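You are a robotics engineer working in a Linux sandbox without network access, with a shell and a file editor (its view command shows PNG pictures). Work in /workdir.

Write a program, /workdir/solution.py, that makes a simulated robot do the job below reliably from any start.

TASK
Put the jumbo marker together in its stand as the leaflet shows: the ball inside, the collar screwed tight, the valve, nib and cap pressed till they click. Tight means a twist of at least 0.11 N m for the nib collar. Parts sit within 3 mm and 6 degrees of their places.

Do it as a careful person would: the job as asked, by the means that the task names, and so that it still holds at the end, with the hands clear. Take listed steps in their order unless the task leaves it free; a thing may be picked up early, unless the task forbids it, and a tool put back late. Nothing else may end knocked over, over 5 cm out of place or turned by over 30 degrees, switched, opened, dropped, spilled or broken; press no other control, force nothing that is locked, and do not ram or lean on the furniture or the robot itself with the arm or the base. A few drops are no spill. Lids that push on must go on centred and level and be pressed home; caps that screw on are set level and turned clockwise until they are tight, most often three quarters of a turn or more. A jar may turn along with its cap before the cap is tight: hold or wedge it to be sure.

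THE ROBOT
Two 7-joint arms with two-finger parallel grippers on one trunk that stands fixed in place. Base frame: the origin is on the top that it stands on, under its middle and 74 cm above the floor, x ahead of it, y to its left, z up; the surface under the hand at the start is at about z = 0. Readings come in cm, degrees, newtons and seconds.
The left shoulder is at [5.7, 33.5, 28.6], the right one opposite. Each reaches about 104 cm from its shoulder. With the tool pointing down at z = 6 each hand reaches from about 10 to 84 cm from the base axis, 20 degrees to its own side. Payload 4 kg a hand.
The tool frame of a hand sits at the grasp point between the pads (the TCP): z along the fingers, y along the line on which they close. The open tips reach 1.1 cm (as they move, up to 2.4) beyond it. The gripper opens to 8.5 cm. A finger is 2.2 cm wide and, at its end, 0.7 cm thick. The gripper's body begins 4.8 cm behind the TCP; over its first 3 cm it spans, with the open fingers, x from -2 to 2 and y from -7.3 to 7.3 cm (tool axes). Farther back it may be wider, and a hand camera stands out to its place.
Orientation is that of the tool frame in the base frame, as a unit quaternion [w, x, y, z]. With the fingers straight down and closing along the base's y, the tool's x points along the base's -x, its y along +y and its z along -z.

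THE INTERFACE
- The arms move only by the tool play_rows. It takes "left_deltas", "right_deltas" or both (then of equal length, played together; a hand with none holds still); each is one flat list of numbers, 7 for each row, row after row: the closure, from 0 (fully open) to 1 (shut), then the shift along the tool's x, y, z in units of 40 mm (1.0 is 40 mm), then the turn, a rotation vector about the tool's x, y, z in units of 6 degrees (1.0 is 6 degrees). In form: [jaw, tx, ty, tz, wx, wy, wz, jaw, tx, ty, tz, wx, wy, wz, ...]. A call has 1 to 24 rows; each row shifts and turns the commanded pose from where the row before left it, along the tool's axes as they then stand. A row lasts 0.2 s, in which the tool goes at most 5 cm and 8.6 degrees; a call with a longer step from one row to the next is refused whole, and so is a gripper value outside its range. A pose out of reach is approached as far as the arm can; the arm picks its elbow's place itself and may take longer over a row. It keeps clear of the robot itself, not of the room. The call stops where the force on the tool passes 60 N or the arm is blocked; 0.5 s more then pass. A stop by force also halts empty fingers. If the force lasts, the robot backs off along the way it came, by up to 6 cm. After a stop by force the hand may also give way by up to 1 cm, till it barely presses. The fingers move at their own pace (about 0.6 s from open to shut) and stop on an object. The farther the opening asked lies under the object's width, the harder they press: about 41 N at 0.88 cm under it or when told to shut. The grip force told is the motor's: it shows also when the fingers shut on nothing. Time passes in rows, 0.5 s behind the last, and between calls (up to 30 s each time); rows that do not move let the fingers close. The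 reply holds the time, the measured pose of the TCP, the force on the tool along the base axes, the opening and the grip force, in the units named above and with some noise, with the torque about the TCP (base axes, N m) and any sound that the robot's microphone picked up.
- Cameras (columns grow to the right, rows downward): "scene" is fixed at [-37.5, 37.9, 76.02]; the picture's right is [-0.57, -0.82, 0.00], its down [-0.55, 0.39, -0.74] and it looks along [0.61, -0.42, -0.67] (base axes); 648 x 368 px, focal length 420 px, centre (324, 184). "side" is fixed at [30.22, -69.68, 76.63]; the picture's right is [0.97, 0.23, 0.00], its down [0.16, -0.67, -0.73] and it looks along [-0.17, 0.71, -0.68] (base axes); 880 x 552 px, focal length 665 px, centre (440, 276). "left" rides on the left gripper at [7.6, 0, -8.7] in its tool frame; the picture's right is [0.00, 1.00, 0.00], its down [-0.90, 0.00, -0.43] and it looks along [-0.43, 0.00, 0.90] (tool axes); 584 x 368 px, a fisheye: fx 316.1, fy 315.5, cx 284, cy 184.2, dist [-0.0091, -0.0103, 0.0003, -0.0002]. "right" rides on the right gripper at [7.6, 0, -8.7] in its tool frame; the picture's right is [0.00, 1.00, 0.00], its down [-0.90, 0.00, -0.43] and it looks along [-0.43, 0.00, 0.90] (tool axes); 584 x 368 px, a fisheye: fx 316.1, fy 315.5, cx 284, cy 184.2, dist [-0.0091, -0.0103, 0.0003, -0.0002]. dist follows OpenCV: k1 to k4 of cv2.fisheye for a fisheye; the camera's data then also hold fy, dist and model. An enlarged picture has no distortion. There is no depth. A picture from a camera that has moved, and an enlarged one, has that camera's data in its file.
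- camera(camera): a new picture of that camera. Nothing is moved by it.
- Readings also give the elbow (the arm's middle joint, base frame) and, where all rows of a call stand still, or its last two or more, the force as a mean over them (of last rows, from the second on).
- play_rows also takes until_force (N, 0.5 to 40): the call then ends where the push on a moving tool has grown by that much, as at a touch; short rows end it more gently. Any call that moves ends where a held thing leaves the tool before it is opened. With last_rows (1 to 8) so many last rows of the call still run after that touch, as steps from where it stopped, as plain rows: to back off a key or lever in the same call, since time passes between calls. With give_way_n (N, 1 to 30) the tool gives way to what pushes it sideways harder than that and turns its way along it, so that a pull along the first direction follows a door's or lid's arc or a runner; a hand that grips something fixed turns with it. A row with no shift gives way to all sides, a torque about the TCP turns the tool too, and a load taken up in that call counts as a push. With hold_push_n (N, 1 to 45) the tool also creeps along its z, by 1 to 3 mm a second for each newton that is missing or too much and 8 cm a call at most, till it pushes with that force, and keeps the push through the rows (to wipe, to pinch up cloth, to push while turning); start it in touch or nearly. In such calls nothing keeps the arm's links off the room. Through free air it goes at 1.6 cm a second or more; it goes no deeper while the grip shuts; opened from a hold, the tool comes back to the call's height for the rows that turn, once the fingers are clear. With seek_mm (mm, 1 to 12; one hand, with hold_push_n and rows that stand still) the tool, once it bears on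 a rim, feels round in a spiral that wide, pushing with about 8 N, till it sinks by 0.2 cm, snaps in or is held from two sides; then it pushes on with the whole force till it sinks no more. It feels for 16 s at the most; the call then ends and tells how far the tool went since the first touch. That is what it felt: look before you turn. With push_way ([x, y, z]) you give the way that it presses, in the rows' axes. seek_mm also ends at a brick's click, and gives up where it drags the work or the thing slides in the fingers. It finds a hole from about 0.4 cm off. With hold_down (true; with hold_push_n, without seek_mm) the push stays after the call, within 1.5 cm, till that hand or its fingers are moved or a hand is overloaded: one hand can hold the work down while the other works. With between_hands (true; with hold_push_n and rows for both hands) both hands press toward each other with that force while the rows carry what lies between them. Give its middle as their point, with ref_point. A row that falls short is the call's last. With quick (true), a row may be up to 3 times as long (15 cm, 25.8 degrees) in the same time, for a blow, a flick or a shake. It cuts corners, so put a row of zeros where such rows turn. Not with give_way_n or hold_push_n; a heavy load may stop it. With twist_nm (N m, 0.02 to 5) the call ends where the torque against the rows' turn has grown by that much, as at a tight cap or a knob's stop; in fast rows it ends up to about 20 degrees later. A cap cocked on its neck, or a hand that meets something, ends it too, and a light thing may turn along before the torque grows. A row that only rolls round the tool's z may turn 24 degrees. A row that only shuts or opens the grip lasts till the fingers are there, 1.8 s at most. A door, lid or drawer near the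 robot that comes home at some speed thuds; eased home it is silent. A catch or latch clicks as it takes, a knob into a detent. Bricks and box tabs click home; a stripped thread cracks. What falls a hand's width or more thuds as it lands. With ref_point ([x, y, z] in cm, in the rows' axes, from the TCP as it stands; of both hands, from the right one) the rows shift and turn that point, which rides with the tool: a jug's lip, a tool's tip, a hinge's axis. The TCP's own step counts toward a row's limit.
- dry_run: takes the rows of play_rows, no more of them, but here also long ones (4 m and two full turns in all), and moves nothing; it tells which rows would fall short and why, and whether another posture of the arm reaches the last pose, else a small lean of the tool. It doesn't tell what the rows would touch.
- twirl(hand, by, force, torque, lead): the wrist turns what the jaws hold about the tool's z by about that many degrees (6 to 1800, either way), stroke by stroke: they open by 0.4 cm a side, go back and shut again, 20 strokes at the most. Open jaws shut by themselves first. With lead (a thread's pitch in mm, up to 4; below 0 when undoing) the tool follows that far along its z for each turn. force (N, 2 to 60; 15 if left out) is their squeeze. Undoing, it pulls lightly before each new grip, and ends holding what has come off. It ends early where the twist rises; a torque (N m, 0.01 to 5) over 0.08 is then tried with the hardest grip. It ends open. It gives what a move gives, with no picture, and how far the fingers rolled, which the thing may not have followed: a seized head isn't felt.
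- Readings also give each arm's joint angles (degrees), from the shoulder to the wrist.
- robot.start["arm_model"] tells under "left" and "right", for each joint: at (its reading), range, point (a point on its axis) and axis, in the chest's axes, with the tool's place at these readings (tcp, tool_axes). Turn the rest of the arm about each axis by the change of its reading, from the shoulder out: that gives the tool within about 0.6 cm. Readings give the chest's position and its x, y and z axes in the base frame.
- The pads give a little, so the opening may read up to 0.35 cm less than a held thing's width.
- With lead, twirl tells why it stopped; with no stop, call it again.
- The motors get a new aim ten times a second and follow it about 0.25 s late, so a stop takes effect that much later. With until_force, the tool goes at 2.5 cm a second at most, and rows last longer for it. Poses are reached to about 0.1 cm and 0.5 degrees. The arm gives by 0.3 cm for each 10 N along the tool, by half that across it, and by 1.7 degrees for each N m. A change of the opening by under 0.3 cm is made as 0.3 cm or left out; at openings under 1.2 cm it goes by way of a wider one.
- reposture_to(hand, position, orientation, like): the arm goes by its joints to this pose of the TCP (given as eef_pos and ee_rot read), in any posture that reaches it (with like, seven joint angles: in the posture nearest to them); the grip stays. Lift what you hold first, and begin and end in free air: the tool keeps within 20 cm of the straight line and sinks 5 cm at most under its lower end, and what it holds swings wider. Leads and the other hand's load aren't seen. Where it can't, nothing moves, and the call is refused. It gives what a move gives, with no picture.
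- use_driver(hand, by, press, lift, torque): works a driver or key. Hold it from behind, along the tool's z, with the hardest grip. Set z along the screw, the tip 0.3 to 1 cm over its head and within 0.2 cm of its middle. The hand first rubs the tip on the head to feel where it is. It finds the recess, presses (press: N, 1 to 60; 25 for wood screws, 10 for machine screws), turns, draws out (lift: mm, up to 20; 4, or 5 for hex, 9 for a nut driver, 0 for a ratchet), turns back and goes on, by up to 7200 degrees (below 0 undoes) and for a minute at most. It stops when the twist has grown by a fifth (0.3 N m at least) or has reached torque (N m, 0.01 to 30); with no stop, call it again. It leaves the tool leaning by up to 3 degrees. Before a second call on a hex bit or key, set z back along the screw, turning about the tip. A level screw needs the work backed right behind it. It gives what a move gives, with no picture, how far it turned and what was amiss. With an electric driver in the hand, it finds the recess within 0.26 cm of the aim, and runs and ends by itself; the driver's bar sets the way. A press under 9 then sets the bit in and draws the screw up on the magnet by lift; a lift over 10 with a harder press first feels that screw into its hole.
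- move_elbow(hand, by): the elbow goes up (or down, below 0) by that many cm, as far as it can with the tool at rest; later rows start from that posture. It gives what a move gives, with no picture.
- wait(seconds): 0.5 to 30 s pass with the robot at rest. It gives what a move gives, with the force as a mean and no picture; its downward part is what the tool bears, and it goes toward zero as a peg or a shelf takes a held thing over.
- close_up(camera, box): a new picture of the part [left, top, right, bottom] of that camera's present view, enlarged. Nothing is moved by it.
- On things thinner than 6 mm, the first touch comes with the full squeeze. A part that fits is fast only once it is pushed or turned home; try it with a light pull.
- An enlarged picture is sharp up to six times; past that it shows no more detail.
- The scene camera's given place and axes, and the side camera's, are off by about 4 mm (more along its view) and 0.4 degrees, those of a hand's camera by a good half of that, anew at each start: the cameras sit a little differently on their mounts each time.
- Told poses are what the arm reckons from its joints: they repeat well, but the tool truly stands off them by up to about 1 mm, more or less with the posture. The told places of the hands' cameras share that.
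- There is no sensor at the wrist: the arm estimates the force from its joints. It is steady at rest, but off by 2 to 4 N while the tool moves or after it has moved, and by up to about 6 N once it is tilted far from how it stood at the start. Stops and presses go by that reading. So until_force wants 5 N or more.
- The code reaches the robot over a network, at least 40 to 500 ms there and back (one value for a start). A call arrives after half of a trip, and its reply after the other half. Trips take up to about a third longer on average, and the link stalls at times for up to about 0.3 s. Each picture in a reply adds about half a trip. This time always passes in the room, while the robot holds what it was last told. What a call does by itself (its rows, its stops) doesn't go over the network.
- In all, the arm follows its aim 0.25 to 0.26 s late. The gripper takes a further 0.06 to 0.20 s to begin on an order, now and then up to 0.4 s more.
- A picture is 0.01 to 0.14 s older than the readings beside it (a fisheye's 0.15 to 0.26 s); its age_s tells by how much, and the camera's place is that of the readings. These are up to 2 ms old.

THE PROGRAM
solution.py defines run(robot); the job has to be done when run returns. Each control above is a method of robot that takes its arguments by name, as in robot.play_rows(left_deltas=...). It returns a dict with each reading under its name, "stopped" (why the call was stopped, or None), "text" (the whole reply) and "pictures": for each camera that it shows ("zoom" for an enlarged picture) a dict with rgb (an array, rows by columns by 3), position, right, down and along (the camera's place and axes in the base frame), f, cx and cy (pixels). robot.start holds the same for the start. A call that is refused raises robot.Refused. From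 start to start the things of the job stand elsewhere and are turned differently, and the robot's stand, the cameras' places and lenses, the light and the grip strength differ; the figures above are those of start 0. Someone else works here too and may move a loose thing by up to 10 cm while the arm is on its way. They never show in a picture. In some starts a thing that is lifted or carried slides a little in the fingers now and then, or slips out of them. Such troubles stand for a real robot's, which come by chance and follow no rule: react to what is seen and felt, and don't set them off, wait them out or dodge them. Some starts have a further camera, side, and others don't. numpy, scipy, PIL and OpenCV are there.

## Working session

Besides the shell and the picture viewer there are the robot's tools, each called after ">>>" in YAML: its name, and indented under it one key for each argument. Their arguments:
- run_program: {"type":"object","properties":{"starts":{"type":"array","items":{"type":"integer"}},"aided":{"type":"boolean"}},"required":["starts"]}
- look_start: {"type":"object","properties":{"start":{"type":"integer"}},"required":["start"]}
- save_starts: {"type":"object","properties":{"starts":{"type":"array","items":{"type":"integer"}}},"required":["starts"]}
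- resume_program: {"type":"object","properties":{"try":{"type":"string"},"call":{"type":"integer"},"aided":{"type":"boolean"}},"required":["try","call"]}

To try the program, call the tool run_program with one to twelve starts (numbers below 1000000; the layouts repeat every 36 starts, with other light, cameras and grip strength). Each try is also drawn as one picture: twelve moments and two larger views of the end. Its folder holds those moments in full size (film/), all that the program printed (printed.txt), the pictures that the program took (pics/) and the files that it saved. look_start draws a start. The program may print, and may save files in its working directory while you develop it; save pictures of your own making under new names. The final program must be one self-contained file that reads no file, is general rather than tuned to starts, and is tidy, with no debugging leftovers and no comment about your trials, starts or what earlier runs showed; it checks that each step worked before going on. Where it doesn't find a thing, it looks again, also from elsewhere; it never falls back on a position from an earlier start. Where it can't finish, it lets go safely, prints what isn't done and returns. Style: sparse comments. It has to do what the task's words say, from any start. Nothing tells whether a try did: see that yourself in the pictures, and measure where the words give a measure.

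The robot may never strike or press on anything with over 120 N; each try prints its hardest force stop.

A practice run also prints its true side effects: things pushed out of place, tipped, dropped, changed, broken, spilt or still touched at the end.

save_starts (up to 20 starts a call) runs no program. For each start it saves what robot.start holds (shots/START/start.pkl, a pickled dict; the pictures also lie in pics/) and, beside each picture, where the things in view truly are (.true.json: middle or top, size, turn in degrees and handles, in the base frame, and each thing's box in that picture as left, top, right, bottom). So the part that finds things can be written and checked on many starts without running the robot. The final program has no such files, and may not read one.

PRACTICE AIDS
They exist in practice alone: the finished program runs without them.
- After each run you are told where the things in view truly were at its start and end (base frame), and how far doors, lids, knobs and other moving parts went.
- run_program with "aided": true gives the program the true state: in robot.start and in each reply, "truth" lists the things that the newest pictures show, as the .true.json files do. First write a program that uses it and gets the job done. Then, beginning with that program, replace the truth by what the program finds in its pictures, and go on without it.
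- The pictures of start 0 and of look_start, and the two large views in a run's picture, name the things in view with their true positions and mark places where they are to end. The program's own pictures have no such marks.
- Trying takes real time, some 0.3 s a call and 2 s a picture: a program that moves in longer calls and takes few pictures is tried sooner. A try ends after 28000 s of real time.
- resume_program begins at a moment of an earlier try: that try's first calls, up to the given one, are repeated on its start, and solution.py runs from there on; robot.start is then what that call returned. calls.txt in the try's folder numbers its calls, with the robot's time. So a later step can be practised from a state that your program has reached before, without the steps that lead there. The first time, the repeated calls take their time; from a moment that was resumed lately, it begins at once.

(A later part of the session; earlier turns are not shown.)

```bash
cd /workdir; ls; ls src tools; wc -l src/*.py; cat src/kin.py
```

```text
__pycache__
old
pics
runs
shots
solution.py
src
start0
tools
src:
cell.py
dbg.py
job.py
kin.py
plan.py
vis.py

tools:
dv.py
lib.py
m.py
mk.sh
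mont.py
ov.py
replay.py
tab.py
tr.py
  186 src/cell.py
   60 src/dbg.py
  205 src/job.py
  312 src/kin.py
   68 src/plan.py
  365 src/vis.py
 1196 total
"""Puts the jumbo marker together: ball, valve, collar, nib, cap. Lengths in cm."""
import math
from collections import namedtuple

import cv2
import numpy as np
from scipy.linalg import block_diag
from scipy.spatial.transform import Rotation

UP = np.array([0.0, 0.0, 1.0])
HANDS = ("left", "right")
OTHER = {"left": "right", "right": "left"}
FULL_GAP = 8.53
LENS = np.array([7.6, 0.0, -8.7])
LENS_WAY = np.array([-0.43, 0.0, 0.903])

Goal = namedtuple("Goal", "p r cost onward note posture", defaults=(0.0, (), None, None))


class Trouble(Exception):
    pass


# ---------------------------------------------------------------- geometry

def unit(v):
    v = np.asarray(v, float)
    return v / np.linalg.norm(v, axis=-1, keepdims=True)


def heading(azimuth, elevation=0.0):
    a, e = math.radians(azimuth), math.radians(elevation)
    return np.array([math.cos(a) * math.cos(e), math.sin(a) * math.cos(e), math.sin(e)])


def azimuth_of(v):
    return math.degrees(math.atan2(v[1], v[0]))


def angle_between(a, b):
    return math.degrees(math.acos(np.clip(unit(a) @ unit(b), -1, 1)))


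def spin(axis, degrees):
    return Rotation.from_rotvec(unit(axis) * math.radians(degrees)).as_matrix()


def swing(a, b):
    """The shortest rotation that takes direction a to direction b."""
    n = np.cross(a, b)
    return spin(n, angle_between(a, b)) if np.linalg.norm(n) > 1e-9 else np.eye(3)


def frame(z, x=None):
    z = unit(z)
    x = np.eye(3)[np.argmin(abs(z))] if x is None else np.asarray(x, float)
    x = unit(x - z * (x @ z))
    return np.column_stack([x, np.cross(z, x), z])


def flat(v):
    return np.array([v[0], v[1], 0.0])


def turns(axis, angles):
    k = np.cross(np.eye(3), axis)
    return np.eye(3) + np.sin(angles)[:, None, None] * k + (1 - np.cos(angles))[:, None, None] * (k @ k)


def wrap(a):
    return (a + np.pi) % (2 * np.pi) - np.pi


# ---------------------------------------------------------------- the robot's shape

def tip_reach(gap):
    return float(np.interp(gap, [0, 3, 5, 7, 8.5], [2.4, 2.38, 2.15, 1.7, 1.1]))


def hand_spheres(gap):
    """Rows of x, y, z, radius in the tool frame; the first PAD_SPHERES are the pads."""
    g, tip = gap / 2, tip_reach(gap)
    knuckle = np.interp(gap, [0, 3, 8.5], [5.5, 5.9, 6.4]), np.interp(gap, [0, 3, 8.5], [-6.3, -7.1, -8.9])
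    s = [(x, k * (g + 0.35), tip - 0.35, 0.36) for k in (-1, 1) for x in (-0.75, 0, 0.75)]
    s += [(x, k * (g + 0.68), tip - z, 0.7) for k in (-1, 1) for x in (-0.45, 0.45) for z in (1.25, 2.2, 3.1)]
    for k in (-1, 1):
        s += [(x, k * (g + y), tip - z, 0.95) for x in (-0.55, 0.55) for y, z in ((0.8, 4.4), (2.4, 5.0))]
        s += [(0, k * (knuckle[0] * t + (g + 2.4) * (1 - t)), knuckle[1] * t + (tip - 5) * (1 - t), 1.45)
              for t in (0.35, 0.7, 1)]
        s += [(0, k * (g / 2 + 1.1), -5.6, 2.0), (0, k * 2.2, -7.8, 2.4), (-4.3, k * 0.6, -9.4, 1.7),
              (5.5, k * 2.7, -15.2, 2.3)]
    s += [(0, 0, z, 4.1) for z in (-12.5, -16, -19.5, -23)]
    s += [(-4.3, 0, -11.2, 2.0), (8.0, 0, -9.9, 2.1), (5.0, 0, -11.5, 1.2), (5.5, 0, -15.2, 2.3)]
    return np.array(s, float)


PAD_SPHERES = 18


class Arm:
    """Kinematics from the robot's arm model. Joint angles in radians, many postures at once."""

    def __init__(self, model, chest):
        self.limits = np.radians(model["range"])
        self.axes, self.points = unit(model["axis"]), np.array(model["point"]) + chest
        self.tcp, self.tool = np.array(model["tcp"]) + chest, np.array(model["tool_axes"]).T
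        self.tool = Rotation.from_matrix(self.tool).as_matrix()
        p, r, points, axes = self.forward(-np.radians(model["at"])[None])
        self.tcp, self.tool, self.points, self.axes = p[0], r[0], points[0], axes[0]
        self.signs = np.sign([a[1] if i % 2 else a[2] for i, a in enumerate(self.axes)])
        self.foot = flat(self.points[0])
        self.shoulder = self.foot + UP * self.points[1, 2]
        self.upper, self.fore, self.hand = np.diff([*self.points[[1, 3, 5], 2], self.tcp[2]])

    def forward(self, q):
        r, t = np.tile(np.eye(3), (len(q), 1, 1)), np.zeros((len(q), 3))
        points, axes = np.empty((len(q), 7, 3)), np.empty((len(q), 7, 3))
        for i in range(7):
            points[:, i], axes[:, i] = r @ self.points[i] + t, r @ self.axes[i]
            r = r @ turns(self.axes[i], q[:, i])
            t = points[:, i] - r @ self.points[i]
        return r @ self.tcp + t, r @ self.tool, points, axes

    def refine(self, q, p, r, steps=4):
        for step in range(steps + 1):
            at, rot, points, axes = self.forward(q)
            miss = np.hstack([p - at, 30 * Rotation.from_matrix(r @ rot.transpose(0, 2, 1)).as_rotvec()])
            if step == steps:
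                return q, np.linalg.norm(miss, axis=1) < 0.1
            jac = np.concatenate([np.cross(axes, at[:, None] - points), 30 * axes], 2)
            q = q + (jac @ np.linalg.solve(jac.transpose(0, 2, 1) @ jac + 0.05 * np.eye(6), miss[..., None]))[..., 0]

    def postures(self, p, r):
        """Postures that reach a pose, all round the elbow's circle."""
        line = p - r[:, 2] * self.hand - self.shoulder
        d = np.linalg.norm(line)
        bend = (d * d - self.upper ** 2 - self.fore ** 2) / (2 * self.upper * self.fore)
        if not math.cos(self.limits[3, 1]) < bend < 0.97:
            return np.empty((0, 7))
        along = (d * d + self.upper ** 2 - self.fore ** 2) / (2 * d)
        ring, swivel = frame(line, UP + [1e-3, 0, 0]), np.radians(np.arange(-84, 85, 12))[:, None]
        out = np.cos(swivel) * ring[:, 0] + np.sin(swivel) * ring[:, 1]
        upper = unit(along * ring[:, 2] + math.sqrt(self.upper ** 2 - along ** 2) * out)
        hinge = unit(np.cross(upper, line))
        first = np.stack([np.cross(hinge, upper), hinge, upper], 2)
        last = (first @ spin([0, 1, 0], math.degrees(math.acos(bend)))).transpose(0, 2, 1) @ r @ self.tool.T

        def both_ways(m):
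            a = np.stack([np.arctan2(m[:, 1, 2], m[:, 0, 2]), np.arccos(np.clip(m[:, 2, 2], -1, 1)),
                          np.arctan2(m[:, 2, 1], -m[:, 2, 0])], 1)
            return a, a * [1, -1, 1] + [np.pi, 0, np.pi]

        elbow = np.full((len(swivel), 1), math.acos(bend))
        q = np.vstack([np.hstack([a, elbow, b]) for a in both_ways(first) for b in both_ways(last)])
        q = wrap(q * self.signs)
        q = q[self.slack(q) > 0]
        if len(q):
            q, reached = self.refine(q, p, r, 3)
            q = q[reached]
        return q

    def slack(self, q):
        """Degrees left to the nearest joint limit."""
        return np.degrees(np.minimum(q - self.limits[:, 0], self.limits[:, 1] - q).min(1))

    def spheres(self, q, tool_spheres):
        p, r, points, _ = self.forward(q)
        joints = points[:, [1, 3, 5]]
        links = [(0, 0.25, 5.3), (0, 0.42, 5.0), (0, 0.6, 5.0), (0, 0.8, 5.6), (1, 0, 7.0), (1, 0.25, 5.5),
                 (1, 0.45, 4.5), (1, 0.65, 4.2), (1, 0.82, 4.8), (1, 1, 5.8)]
        arm = np.stack([joints[:, i] * (1 - t) + joints[:, i + 1] * t for i, t, _ in links], 1)
        hand = p[:, None] + tool_spheres[:, :3] @ r.transpose(0, 2, 1)
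        return arm, np.array([link[2] for link in links]), hand


class Obstacles:
    """Boxes, capsules and cylinders to keep clear of."""

    def __init__(self, *others):
        self.boxes = [b for o in others for b in o.boxes]
        self.capsules = [c for o in others for c in o.capsules]
        self.cylinders = [c for o in others for c in o.cylinders]

    def box(self, centre, axes, half, margin=0.0):
        self.boxes.append((np.asarray(centre, float), axes, np.asarray(half, float), margin))

    def capsule(self, a, b, radius):
        self.capsules.append((np.asarray(a, float), np.asarray(b, float) - a + 1e-6, radius))

    def cylinder(self, a, b, radius):
        self.cylinders.append(((a + b) / 2, unit(b - a), np.linalg.norm(b - a) / 2, radius))

    def distance(self, points):
        shape, points = points.shape[:-1], points.reshape(-1, 3)
        best = np.full(len(points), 1e3)
        for centre, axes, half, margin in self.boxes:
            d = abs((points - centre) @ axes) - half
            out = np.maximum(d, 0)
            inside = np.minimum(np.maximum(np.maximum(d[:, 0], d[:, 1]), d[:, 2]), 0)
            best = np.minimum(best, np.sqrt(np.einsum("ij,ij->i", out, out)) + inside - margin)
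        for a, way, radius in self.capsules:
            d = points - a
            d = d - np.clip(d @ way / (way @ way), 0, 1)[:, None] * way
            best = np.minimum(best, np.sqrt(np.einsum("ij,ij->i", d, d)) - radius)
        for middle, axis, half, radius in self.cylinders:
            d = points - middle
            along = d @ axis
            side, end = np.sqrt(abs(np.einsum("ij,ij->i", d, d) - along ** 2)) - radius, abs(along) - half
            best = np.minimum(best, np.hypot(np.maximum(side, 0), np.maximum(end, 0)) + np.minimum(np.maximum(side, end), 0))
        return best.reshape(shape)

    def clearance(self, centres, radii):
        return (self.distance(centres) - radii).min(-1)

    def passing(self, a, b):
        """How near the straight line from a to b comes."""
        return self.distance(np.linspace(a, b, 40)).min(0)


class Space:
    """Where one arm may go, with a given hand shape, among given obstacles."""

    def __init__(self, arm, obstacles, tool_spheres):
        self.arm, self.obstacles, self.tool_spheres = arm, obstacles, tool_spheres
        self.column = Obstacles()
        self.column.capsule(arm.foot, arm.shoulder, 5.2)
        self.column.capsule(arm.shoulder, arm.shoulder, 7.4)

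    def hand_clearance(self, p, r):
        hand = p[..., None, :] + self.tool_spheres[:, :3] @ np.swapaxes(r, -1, -2)
        return Obstacles(self.obstacles, self.column).clearance(hand, self.tool_spheres[:, 3])

    def arm_clearance(self, q):
        links, radii, hand = self.arm.spheres(q, self.tool_spheres)
        big = self.tool_spheres[:, 3] > 1.6
        own = np.linalg.norm(hand[:, big, None] - links[:, None, :4], axis=-1)
        own = (own - self.tool_spheres[big, 3, None] - radii[:4]).min((1, 2))
        return np.minimum.reduce([self.obstacles.clearance(links, radii) - 1.0, own,
                                  self.column.clearance(links[:, 5:], radii[5:])])

    def clearance(self, q):
        return np.minimum(self.arm_clearance(q), self.hand_clearance(*self.arm.forward(q)[:2]))

    def postures(self, p, r, onward=()):
        """The clear postures for a pose from which the onward poses are in reach too, and how awkward each is."""
        q = self.arm.postures(p, r)
        if not len(q):
            return q, np.empty(0)
        room, spare = self.arm_clearance(q), self.arm.slack(q)
        for pose in onward:
            then, reached = self.arm.refine(q, *pose)
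            room = np.minimum(room, np.where(reached, self.arm_clearance(then), -1))
            spare = np.minimum(spare, self.arm.slack(then))
        cost = np.maximum(0, 6 - room) * 0.5 + np.maximum(0, 20 - spare) * 0.1 + abs(q[:, 0]) * 0.4
        cost += np.maximum(0, 0.3 - abs(q[:, 5])) * 6 + (q[:, 5] < 0) * 1.0 + abs(q[:, 2]) * 0.3
        good = (room > 0.3) & (spare > 4)
        return q[good], cost[good]

    def ranked(self, goals, start, room=0.5, count=4):
        """The goals that can be reached, each with its best posture and its full cost; the cheapest come first."""
        found = []
        for goal in sorted(goals, key=lambda goal: goal.cost):
            if len(found) >= count and goal.cost + 1.5 > found[0].cost:
                break
            if self.hand_clearance(goal.p, goal.r) > room:
                q, cost = self.postures(goal.p, goal.r, goal.onward)
                if len(q):
                    cost = cost + goal.cost + 0.4 * np.linalg.norm(q - start, axis=1)
                    found.append(goal._replace(cost=cost.min(), posture=q[cost.argmin()]))
                    found.sort(key=lambda goal: goal.cost)
        return found

    def route(self, start, goal, rng, tries=400):
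        """Postures to pass through so that straight moves of the joints stay clear; None if there are none."""
        ends = self.clearance(np.array([start, goal])) - 0.15
        lever = np.array([1, 1, 0.8, 0.9, 0.5, 0.5, 0.2])

        def free(a, b):
            q = np.linspace(a, b, int(abs((b - a) * lever).sum() / 0.035) + 2)
            need = np.minimum.reduce([np.full(len(q), 2.0)] + [
                end + 3.0 * np.linalg.norm((q - at) * lever, axis=1) for end, at in zip(ends, (start, goal))])
            for some in (slice(None, None, 7), slice(None)):
                if (self.clearance(q[some]) < need[some]).any():
                    return False
            return True

        if free(start, goal):
            return [goal]
        low = np.maximum(np.minimum(start, goal) - 0.9, self.arm.limits[:, 0] + 0.1)
        high = np.minimum(np.maximum(start, goal) + 0.9, self.arm.limits[:, 1] - 0.1)
        trees = [[start]], [[goal]]

        def nearest(tree, q):
            return min(tree, key=lambda branch: np.linalg.norm((branch[-1] - q) * lever))

        for k in range(tries):
            mine, theirs = trees[k % 2], trees[1 - k % 2]
            q = rng.uniform(low, high)
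            branch = nearest(mine, q)
            q = branch[-1] + (q - branch[-1]) * min(1, rng.uniform(0.2, 0.9) / np.linalg.norm((q - branch[-1]) * lever))
            if not free(branch[-1], q):
                continue
            mine.append(branch + [q])
            rest = nearest(theirs, q)
            if free(q, rest[-1]):
                path = (mine[-1] + rest[::-1])[::1 - 2 * (k % 2)]
                short, i = [], 0
                while i < len(path) - 1:
                    i = next(j for j in range(len(path) - 1, i, -1) if j == i + 1 or free(path[i], path[j]))
                    short.append(path[i])
                return short
        return None
```

```bash
cd /workdir; cat src/vis.py
```

```text
# ---------------------------------------------------------------- pictures

class View:
    """A picture with its camera; hidden marks what fingers cover."""

    def __init__(self, picture, offset=np.zeros(3)):
        self.rgb = picture["rgb"]
        self.axes = np.column_stack([picture["right"], picture["down"], picture["along"]])
        self.axes = Rotation.from_matrix(self.axes).as_matrix()
        self.at = picture["position"] + self.axes @ offset
        self.focal = np.array([picture["f"], picture.get("fy", picture["f"])])
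        self.centre = np.array([picture["cx"], picture["cy"]]) - 0.5
        self.bend = picture["dist"] if picture.get("model") == "fisheye" else None
        self.size = np.array(self.rgb.shape[1::-1])
        self.hidden = np.zeros(self.rgb.shape[:2], np.uint8)
        self.keys = {}

    def project(self, points):
        p = (np.asarray(points, float) - self.at) @ self.axes
        if self.bend is None:
            return p[..., :2] / np.maximum(p[..., 2:], 0.5) * self.focal + self.centre
        r = np.linalg.norm(p[..., :2], axis=-1, keepdims=True) + 1e-9
        t = np.arctan2(r, p[..., 2:])
        t = t * (1 + sum(k * np.minimum(t, 1.4) ** (2 * i + 2) for i, k in enumerate(self.bend)))
        return p[..., :2] / r * t * self.focal + self.centre

    def scale(self, point):
        """Pixels to a cm at this point."""
        across = frame(point - self.at)[:, :2].T * 0.1
        return math.sqrt(abs(np.linalg.det(self.project(point + across) - self.project(point)))) * 10

    def shows(self, point, radius):
        return bool(np.isfinite(self.sample("white", self.project(point + radius * np.vstack([np.eye(3), -np.eye(3)])))).all())

    def hide(self, pieces, grow=0.0):
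        for piece in pieces:
            piece = piece[(piece - self.at) @ self.axes[:, 2] > 1]
            if len(piece) > 2:
                hull = cv2.convexHull(np.int32(np.clip(self.project(piece), -9000, 9000)))
                cv2.fillConvexPoly(self.hidden, hull, 1)
                if grow:
                    cv2.polylines(self.hidden, [hull], True, 1, int(2 * grow * self.scale(piece.mean(0))) + 1)

    def key(self, name):
        """An image that is high where the colour is of this kind; a clear edge is a step of about 1."""
        if name not in self.keys:
            r, g, b = cv2.split(cv2.GaussianBlur(np.float32(self.rgb), (0, 0), 0.8))
            total = r + g + b + 30
            self.keys[name] = {"orange": lambda: (2 * r - g - b) / total * 4.5,
                               "blue": lambda: (b - r) / total * 6,
                               "dark": lambda: -np.log(np.maximum(r, g) + 15) * 2.8,
                               "white": lambda: np.log(np.minimum(g, b) + 15) * 4.5,
                               "wood": lambda: (r - b) / total * 6}[name]()
        return self.keys[name]

    def sample(self, name, pixels):
        """The key at these pixels, nan where it cannot be seen."""
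        grid = np.float32(pixels.reshape(len(pixels), -1, 2))
        value = cv2.remap(self.key(name), grid, None, cv2.INTER_LINEAR, borderMode=cv2.BORDER_REPLICATE)
        value[cv2.remap(self.hidden, grid, None, cv2.INTER_NEAREST, borderValue=1) > 0] = np.nan
        return value.reshape(pixels.shape[:-1])


class Shape:
    """A thing made of convex pieces, round about its z. Profiles list heights and radii; rest is its slope as it lies."""

    def __init__(self, colour, *profiles, rest=0.0):
        self.colour, self.profiles, self.rest = colour, profiles, rest
        t = np.linspace(0, 2 * np.pi, 40, endpoint=False)
        self.pieces = [np.vstack([np.stack([r * np.cos(t), r * np.sin(t), h + 0 * t], 1) for h, r in profile])
                       for profile in profiles]
        self.length, self.radius = np.vstack(profiles).max(0)

    def placed(self, foot, axis):
        return [foot + piece @ frame(axis).T for piece in self.pieces]

    def above(self, height):
        return Shape(self.colour, *[[(max(h, height), r) for h, r in profile]
                                    for profile in self.profiles if profile[-1][0] > height])

    def posed(self, middle, axis, score=0.0):
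        return Pose(middle - unit(axis) * self.length / 2, axis, score)

    def middle(self, pose):
        return pose.at(self.length / 2)


def sphere(colour, radius):
    return Shape(colour, [(radius * (1 - math.cos(t)), radius * math.sin(t)) for t in np.linspace(0, np.pi, 15)])


VALVE = Shape("orange", [(0, 0.585), (0.2, 0.772), (2.2, 0.772)], [(2.2, 1.015), (2.4, 1.015)],
              [(2.4, 0.597), (3.34, 0.597), (3.4, 0.54)], rest=6.6)
COLLAR = Shape("dark", [(0, 1.335), (0.045, 1.38), (1.64, 1.38), (1.7, 1.315)],
               [(1.7, 1.082), (3.63, 1.082), (4.0, 0.957)], rest=-8.6)
NIB = Shape("white", [(0, 0.495), (0.105, 0.595), (3.05, 0.595), (3.35, 0.52), (3.57, 0.33), (3.65, 0.05)])
CAP = Shape("blue", [(0, 1.37), (0.035, 1.402), (4.7, 1.402), (4.92, 1.24)])
BARREL = Shape("white", [(0, 1.31), (5.12, 1.31), (5.27, 1.265)], [(5.27, 1.05), (6.31, 1.05), (6.5, 0.985)])
BALL = sphere("dark", 0.6)
BLUENESS = {"orange": (-9, -1.3), "dark": (-0.75, 0.75), "white": (-0.75, 0.75), "blue": (0.9, 9)}


def outline(view, pieces, spacing):
    """Points on the outline of convex pieces, and the outward normals there in the picture."""
    pixels = [view.project(piece) for piece in pieces]
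    hulls = [cv2.convexHull(np.float32(u), returnPoints=False)[:, 0] for u in pixels]
    found = []
    for i, (piece, u, hull) in enumerate(zip(pieces, pixels, hulls)):
        after = np.roll(hull, -1)
        edge = u[after] - u[hull]
        length = np.linalg.norm(edge, axis=1) + 1e-9
        run = np.cumsum(length)
        at = np.arange(spacing / 2, run[-1], spacing)
        k = np.searchsorted(run, at)
        t = (1 - (run[k] - at) / length[k])[:, None]
        points = piece[hull[k]] * (1 - t) + piece[after[k]] * t
        normals = edge[k, ::-1] * [1, -1] / length[k, None]
        beyond, keep = view.project(points) + normals * 1.5, np.ones(len(k), bool)
        for j, (v, other) in enumerate(zip(pixels, hulls)):
            if j != i:
                side = (v[np.roll(other, -1)] - v[other])[:, ::-1] * [1, -1]
                keep &= (beyond @ side.T > (v[other] * side).sum(1)).any(1)
        found.append((points[keep], normals[keep]))
    return np.vstack([f[0] for f in found]), np.vstack([f[1] for f in found])


def edges(view, colour, pixels, normals, reach):
    """How far along each normal the key falls most steeply, and by how much."""
    steps = np.arange(-int(reach) - 4, int(reach) + 5)
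    line = pixels[:, None] + steps[:, None] * normals[:, None]
    profile = np.mean([view.sample(colour, line + k * normals[:, None, ::-1] * [1, -1]) for k in (-1.2, 0, 1.2)], 0)
    fall = np.nan_to_num(profile[:, :-4] + profile[:, 1:-3] - profile[:, 3:-1] - profile[:, 4:]) * 0.6
    steps = steps[2:-2]
    peak = (fall[:, 1:-1] >= fall[:, :-2]) & (fall[:, 1:-1] >= fall[:, 2:])
    liking = np.sqrt(np.maximum(fall[:, 1:-1], 0)) * peak * np.exp(-0.5 * (steps[1:-1] / reach) ** 2)
    k, rows = liking.argmax(1) + 1, np.arange(len(pixels))
    before, top, after = fall[rows, k - 1], fall[rows, k], fall[rows, k + 1]
    shift = steps[k] + np.clip(0.5 * (before - after) / (before - 2 * top + after - 1e-9), -1, 1)
    seen = np.isfinite(profile[:, len(steps) // 2:len(steps) // 2 + 5]).all(1)
    return shift, np.clip(top, 0, 1) * (liking.max(1) > 0) * seen, seen


class Pose:
    """Where a round thing is: the middle of its lower end, and the way to its upper end."""

    def __init__(self, foot, axis, score=0.0):
        self.foot, self.axis, self.score = np.asarray(foot, float), unit(axis), score

    def at(self, height):
        return self.foot + self.axis * height

    def moved(self, p, r):
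        return Pose(p + r @ self.foot, r @ self.axis, self.score)

    def seen_from(self, p, r):
        return Pose(r.T @ (self.foot - p), r.T @ self.axis, self.score)


def lattice(first, second, reach, step=0.1):
    grid = np.arange(-reach, reach + step / 2, step)
    return (grid[:, None, None] * first + grid[:, None] * second).reshape(-1, 3)


def contrast(view, colour, pixels, side):
    """How clearly the key falls across these pixels, from -0.5 to 1; nan where it cannot be seen."""
    return np.clip(view.sample(colour, pixels - side) - view.sample(colour, pixels + side), -0.5, 1)


def slid(views, shape, pose, shifts):
    """The pose with the shift that puts its outline best on the pictures."""
    middle, score = shape.middle(pose), 0
    for view in views:
        scale = view.scale(middle)
        points, normals = outline(view, shape.placed(pose.foot, pose.axis), 0.2 * scale)
        pixels = view.project(points) + (view.project(middle + shifts) - view.project(middle))[:, None]
        step = contrast(view, shape.colour, pixels, normals * max(0.13 * scale, 1.5))
        score += np.nansum(step, 1) / (np.isfinite(step).sum(1) + 0.15 * len(points))
    return Pose(pose.foot + shifts[score.argmax()], pose.axis, score.max() / len(views))


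def across(view, point, reach, step):
    return lattice(*frame(point - view.at)[:, :2].T, reach, step)


def best_of(poses):
    return max(poses, key=lambda pose: pose.score)


def fit(views, shape, pose, stiffness, reach=0.4):
    """Refines a pose on the outlines. stiffness(pose) gives rows on (shift, turn) and what they should come to."""
    # Cameras are a little off, so the thing may slip in each picture, at a price.
    size, slips, price = 6 + 3 * len(views), [], [np.eye(6) * 1e-3]
    for view in views:
        ray = shape.middle(pose) - view.at
        slips.append(slid([view], shape, pose, across(view, pose.foot, reach, 0.08)).foot - pose.foot)
        price.append(frame(ray) / np.square([0.002, 0.002, 0.02]) @ frame(ray).T / (ray @ ray))
    slips, price = np.array(slips), block_diag(*price)
    for reach in (0.3, 0.25, 0.2, 0.15, 0.12, 0.08, 0.05, 0.05):
        middle, hits = shape.middle(pose), []
        held, wanted = stiffness(pose)
        normal, target = price.copy(), -price[:, 6:] @ slips.ravel()
        normal[:6, :6] += held.T @ held
        target[:6] += held.T @ wanted
        for i, (view, slip) in enumerate(zip(views, slips)):
            scale = view.scale(middle)
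            points, normals = outline(view, shape.placed(pose.foot + slip, pose.axis), max(2.0, 0.05 * scale))
            pixels = view.project(points)
            span = max(2.5, reach * scale)
            shift, weight, seen = edges(view, shape.colour, pixels, normals, span)
            grad = np.stack([((view.project(points + 0.01 * e) - pixels) * normals).sum(1) for e in np.eye(3)], 1) * 100 / scale
            rows = np.zeros((len(points), size))
            rows[:, :3], rows[:, 3:6], rows[:, 6 + 3 * i:9 + 3 * i] = grad, np.cross(points - middle - slip, grad), grad
            weight = weight / (1 + (shift / (0.4 * span)) ** 2) ** 2 / max(0.06, 3 / scale) ** 2
            normal += rows.T @ (rows * weight[:, None])
            target += rows.T @ (shift / scale * weight)
            hits.append(((abs(shift) < max(1.0, 0.025 * scale)) & (weight > 0)).sum() / (seen.sum() + 5))
        step = np.linalg.solve(normal, target)
        turn = Rotation.from_rotvec(step[3:6]).as_matrix()
        pose = Pose(middle + step[:3] + turn @ (pose.foot - middle), turn @ pose.axis, (min(hits) + np.mean(hits)) / 2)
        slips += step[6:].reshape(-1, 3)
    return pose


def tied(shape, anchor, ways, give, lean):
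    """Springs that hold a pose near an anchor: give (cm) along the columns of ways, lean (degrees) about them."""
    def stiffness(pose):
        rows = np.kron(np.eye(2), ways.T) / np.concatenate([give, np.radians(lean)])[:, None]
        miss = shape.middle(anchor) - shape.middle(pose)
        return rows, rows @ np.concatenate([miss, np.cross(pose.axis, anchor.axis)])
    return stiffness


def directions(step):
    return [heading(a, e) for e in np.arange(-90, 91, step)
            for a in np.linspace(0, 360, max(1, round(360 / step * math.cos(math.radians(e)))), endpoint=False)]


def crossing(rays, guess, doubt):
    """The point nearest to rays (eye, point); a guess, doubted by so many cm along x, y and z, steadies it."""
    normal = np.diag(0.01 / np.square(doubt))
    target = normal @ guess
    for eye, point in rays:
        across = np.eye(3) - np.outer(unit(point - eye), unit(point - eye))
        normal, target = normal + across, target + across @ point
    return np.linalg.solve(normal, target)


def way_round(views, shape, pose):
    """How much better, up to 1, the pictures show the ends where the pose has them than the other way round."""
    steps = [], []
    for view in views:
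        own = fit([view], shape, pose, tied(shape, pose, frame(pose.foot - view.at), [9, 9, 0.3], [1, 1, 9]))
        scale, rivals = view.scale(own.foot), (own, shape.posed(shape.middle(own), -own.axis))
        lines = [outline(view, shape.placed(rival.foot, rival.axis), 1.0) for rival in rivals]
        pixels = [view.project(points) for points, _ in lines]
        apart = np.linalg.norm(pixels[0][:, None] - pixels[1], axis=-1)
        for k in (0, 1):
            differs = apart.min(1 - k) > 0.055 * scale
            if differs.any():
                steps[k].extend(contrast(view, shape.colour, pixels[k][differs], lines[k][1][differs] * max(0.04 * scale, 1.5)))
    mine, rival = (np.nansum(step) / (np.isfinite(step).sum() + 10) for step in steps)
    return mine - rival


def locate(views, shape, near, reach):
    """The pose of a thing that lies any way round near a point; it most likely lies flat."""
    flat_ways, rough = [heading(a, shape.rest) for a in range(0, 360, 10)], []
    for k, axis in enumerate(flat_ways + directions(20)):
        seen = [slid([view], shape, shape.posed(near, axis), across(view, near, reach, 0.2)) for view in views]
        middle = crossing([(view.at, shape.middle(pose)) for view, pose in zip(views, seen)], near, (5, 5, 0.5))
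        rough.append(shape.posed(middle, axis, np.mean([pose.score for pose in seen]) + 0.04 * (k < len(flat_ways))))

    def refined(pose):
        lean = 30 if len(views) > 1 else 0.3
        return fit(views, shape, pose, tied(shape, pose, np.eye(3), [1, 1, 0.5], [lean, lean, 30]))

    pose = refined(best_of(map(refined, sorted(rough, key=lambda pose: -pose.score)[:4])))
    return pose if way_round(views, shape, pose) > 0 else refined(shape.posed(shape.middle(pose), -pose.axis))


def spots(view, shape, grid):
    """Points of a level grid, 0.25 cm apart, where a patch of the shape's colour and size stands out; the clearest first."""
    def disc(width):
        return cv2.getStructuringElement(cv2.MORPH_ELLIPSE, (int(width * 4) | 1,) * 2)

    pixels = view.project(grid)
    key, blueness = view.sample(shape.colour, pixels), view.sample("blue", pixels)
    key = np.float32(np.where(np.isfinite(key), key, np.nanmedian(key)))
    core = cv2.GaussianBlur(cv2.erode(cv2.GaussianBlur(key, (0, 0), 1), disc(0.8 * shape.radius)), (0, 0), 2 * shape.radius)
    rise = core - cv2.GaussianBlur(cv2.morphologyEx(key, cv2.MORPH_OPEN, disc(2 * shape.radius + 2)), (0, 0), 2)
    low, high = BLUENESS[shape.colour]
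    rise = np.where((blueness > low) & (blueness < high), rise, 0)
    peak = (rise == cv2.dilate(rise, disc(4))) & (rise > 0.3)
    return grid[peak][np.argsort(-rise[peak])]


def block_of(xs, ys, zs):
    return np.stack(np.meshgrid(xs, ys, zs, indexing="ij"), -1).reshape(-1, 3).astype(float)


def finger_pieces(gap):
    """The gripper as convex pieces in the tool frame."""
    g, tip = gap / 2, tip_reach(gap)
    pieces = [block_of((-2, 2), (-4.2, 4.2), (-4.8, -10)), block_of((-3.8, 3.8), (-3.8, 3.8), (-10, -30))]
    for k in (-1, 1):
        pieces += [block_of((-1.1, 1.1), (k * g, k * (g + 0.72)), (tip, tip - 3.75)),
                   block_of((-0.75, 0.75), (k * (g + 0.7), k * (g + 1.38)), (tip - 0.6, tip - 4.2)),
                   np.vstack([block_of((-1.5, 1.5), (k * g, k * (g + 1.5)), (tip - 3.75,)),
                              block_of((-1.5, 1.5), (k * (g + 3.1),), (tip - 4.5,)),
                              block_of((-2, 2), (k * 0.5, k * 7.2), (-7, -9.5))])]
    return pieces


def mount_error(view, p, r, gap):
    """How far a hand's camera sits off its told place, in its own axes, by the light strips on the open fingers."""
    g, tip = gap / 2, tip_reach(gap)
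    marks = [((1.1, k * (g + y), tip - z), (0, k * out, 0)) for k in (-1, 1)
             for y, out, first in ((0.18, -1, 0.5), (0.72, 1, 1.2)) for z in np.linspace(first, 3.5, 14)]
    marks += [((1.1, k * (g + y), tip - 3.75), (0, 0, -1)) for k in (-1, 1) for y in np.linspace(0.28, 0.62, 8)]
    points, outward = p + np.array([m[0] for m in marks]) @ r.T, np.array([m[1] for m in marks]) @ r.T
    pixels = view.project(points)
    normals = unit(view.project(points + 0.01 * np.cross(outward, r[:, 0])) - pixels)[:, ::-1] * [1, -1]
    normals *= np.sign(((view.project(points + 0.01 * outward) - pixels) * normals).sum(1))[:, None]
    grid = np.arange(-0.77, 0.78, 0.07)
    shifts = block_of(grid, grid, grid)
    tried = view.project(points + shifts[:, None])
    step = view.sample("white", tried - 2 * normals) - view.sample("white", tried + 2 * normals)
    score = np.nan_to_num(np.clip(step, -1, 1.5)).mean(1)
    shift = shifts[score.argmax()]
    for _ in range(5):
        pixels = view.project(points + shift)
        miss, weight, _ = edges(view, "white", pixels, normals, 2.5)
        rows = np.stack([((view.project(points + shift + 0.01 * e) - pixels) * normals).sum(1) for e in np.eye(3)], 1) * 100
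        weight = weight / (1 + miss ** 2)
        shift = shift + np.linalg.solve(rows.T @ (rows * weight[:, None]) + np.eye(3), rows.T @ (miss * weight))
    return -shift @ view.axes if score.max() > 1.0 else np.zeros(3)


def rim_marks(corners, sign):
    """Points along a chain of corners, each with the level way from it to the side where wood is."""
    marks = []
    for a, b in zip(np.array(corners[:-1], float), np.array(corners[1:], float)):
        count = int(np.linalg.norm(b - a) / 1.5) + 1
        marks += [(a + (b - a) * (k + 0.5) / count, sign * unit(np.cross(b - a, UP))) for k in range(count)]
    return np.array(marks)


def placement(views, marks, guess, spans, step):
    """The x, y and yaw near a guess at which marks lie best on the edges of wood, and how well."""
    best, spans = np.array(guess, float), np.array(spans, float)
    while True:
        steps = np.array([step, step, step * 2.5])
        tried = best + block_of(*(np.arange(-n, n + 1) for n in np.ceil(spans / steps))) * steps
        rotations, score, seen = turns(UP, np.radians(tried[:, 2])), 0, 0.15 * len(marks)
        points = marks[:, 0] @ rotations.transpose(0, 2, 1) + (tried * [1, 1, 0])[:, None]
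        side = marks[:, 1] @ rotations.transpose(0, 2, 1) * max(0.75 * step, 0.3)
        for view in views:
            rise = view.sample("wood", view.project(points + side)) - view.sample("wood", view.project(points - side))
            score, seen = score + np.nan_to_num(np.clip(rise, -0.3, 0.8)).sum(1) / 0.8, seen + np.isfinite(rise).sum(1)
        score = score / np.maximum(seen, 0.6 * len(marks))
        best, spans, step = tried[score.argmax()], steps * 1.5, step * 0.4
        if step < 0.06:
            return best, score.max()
```

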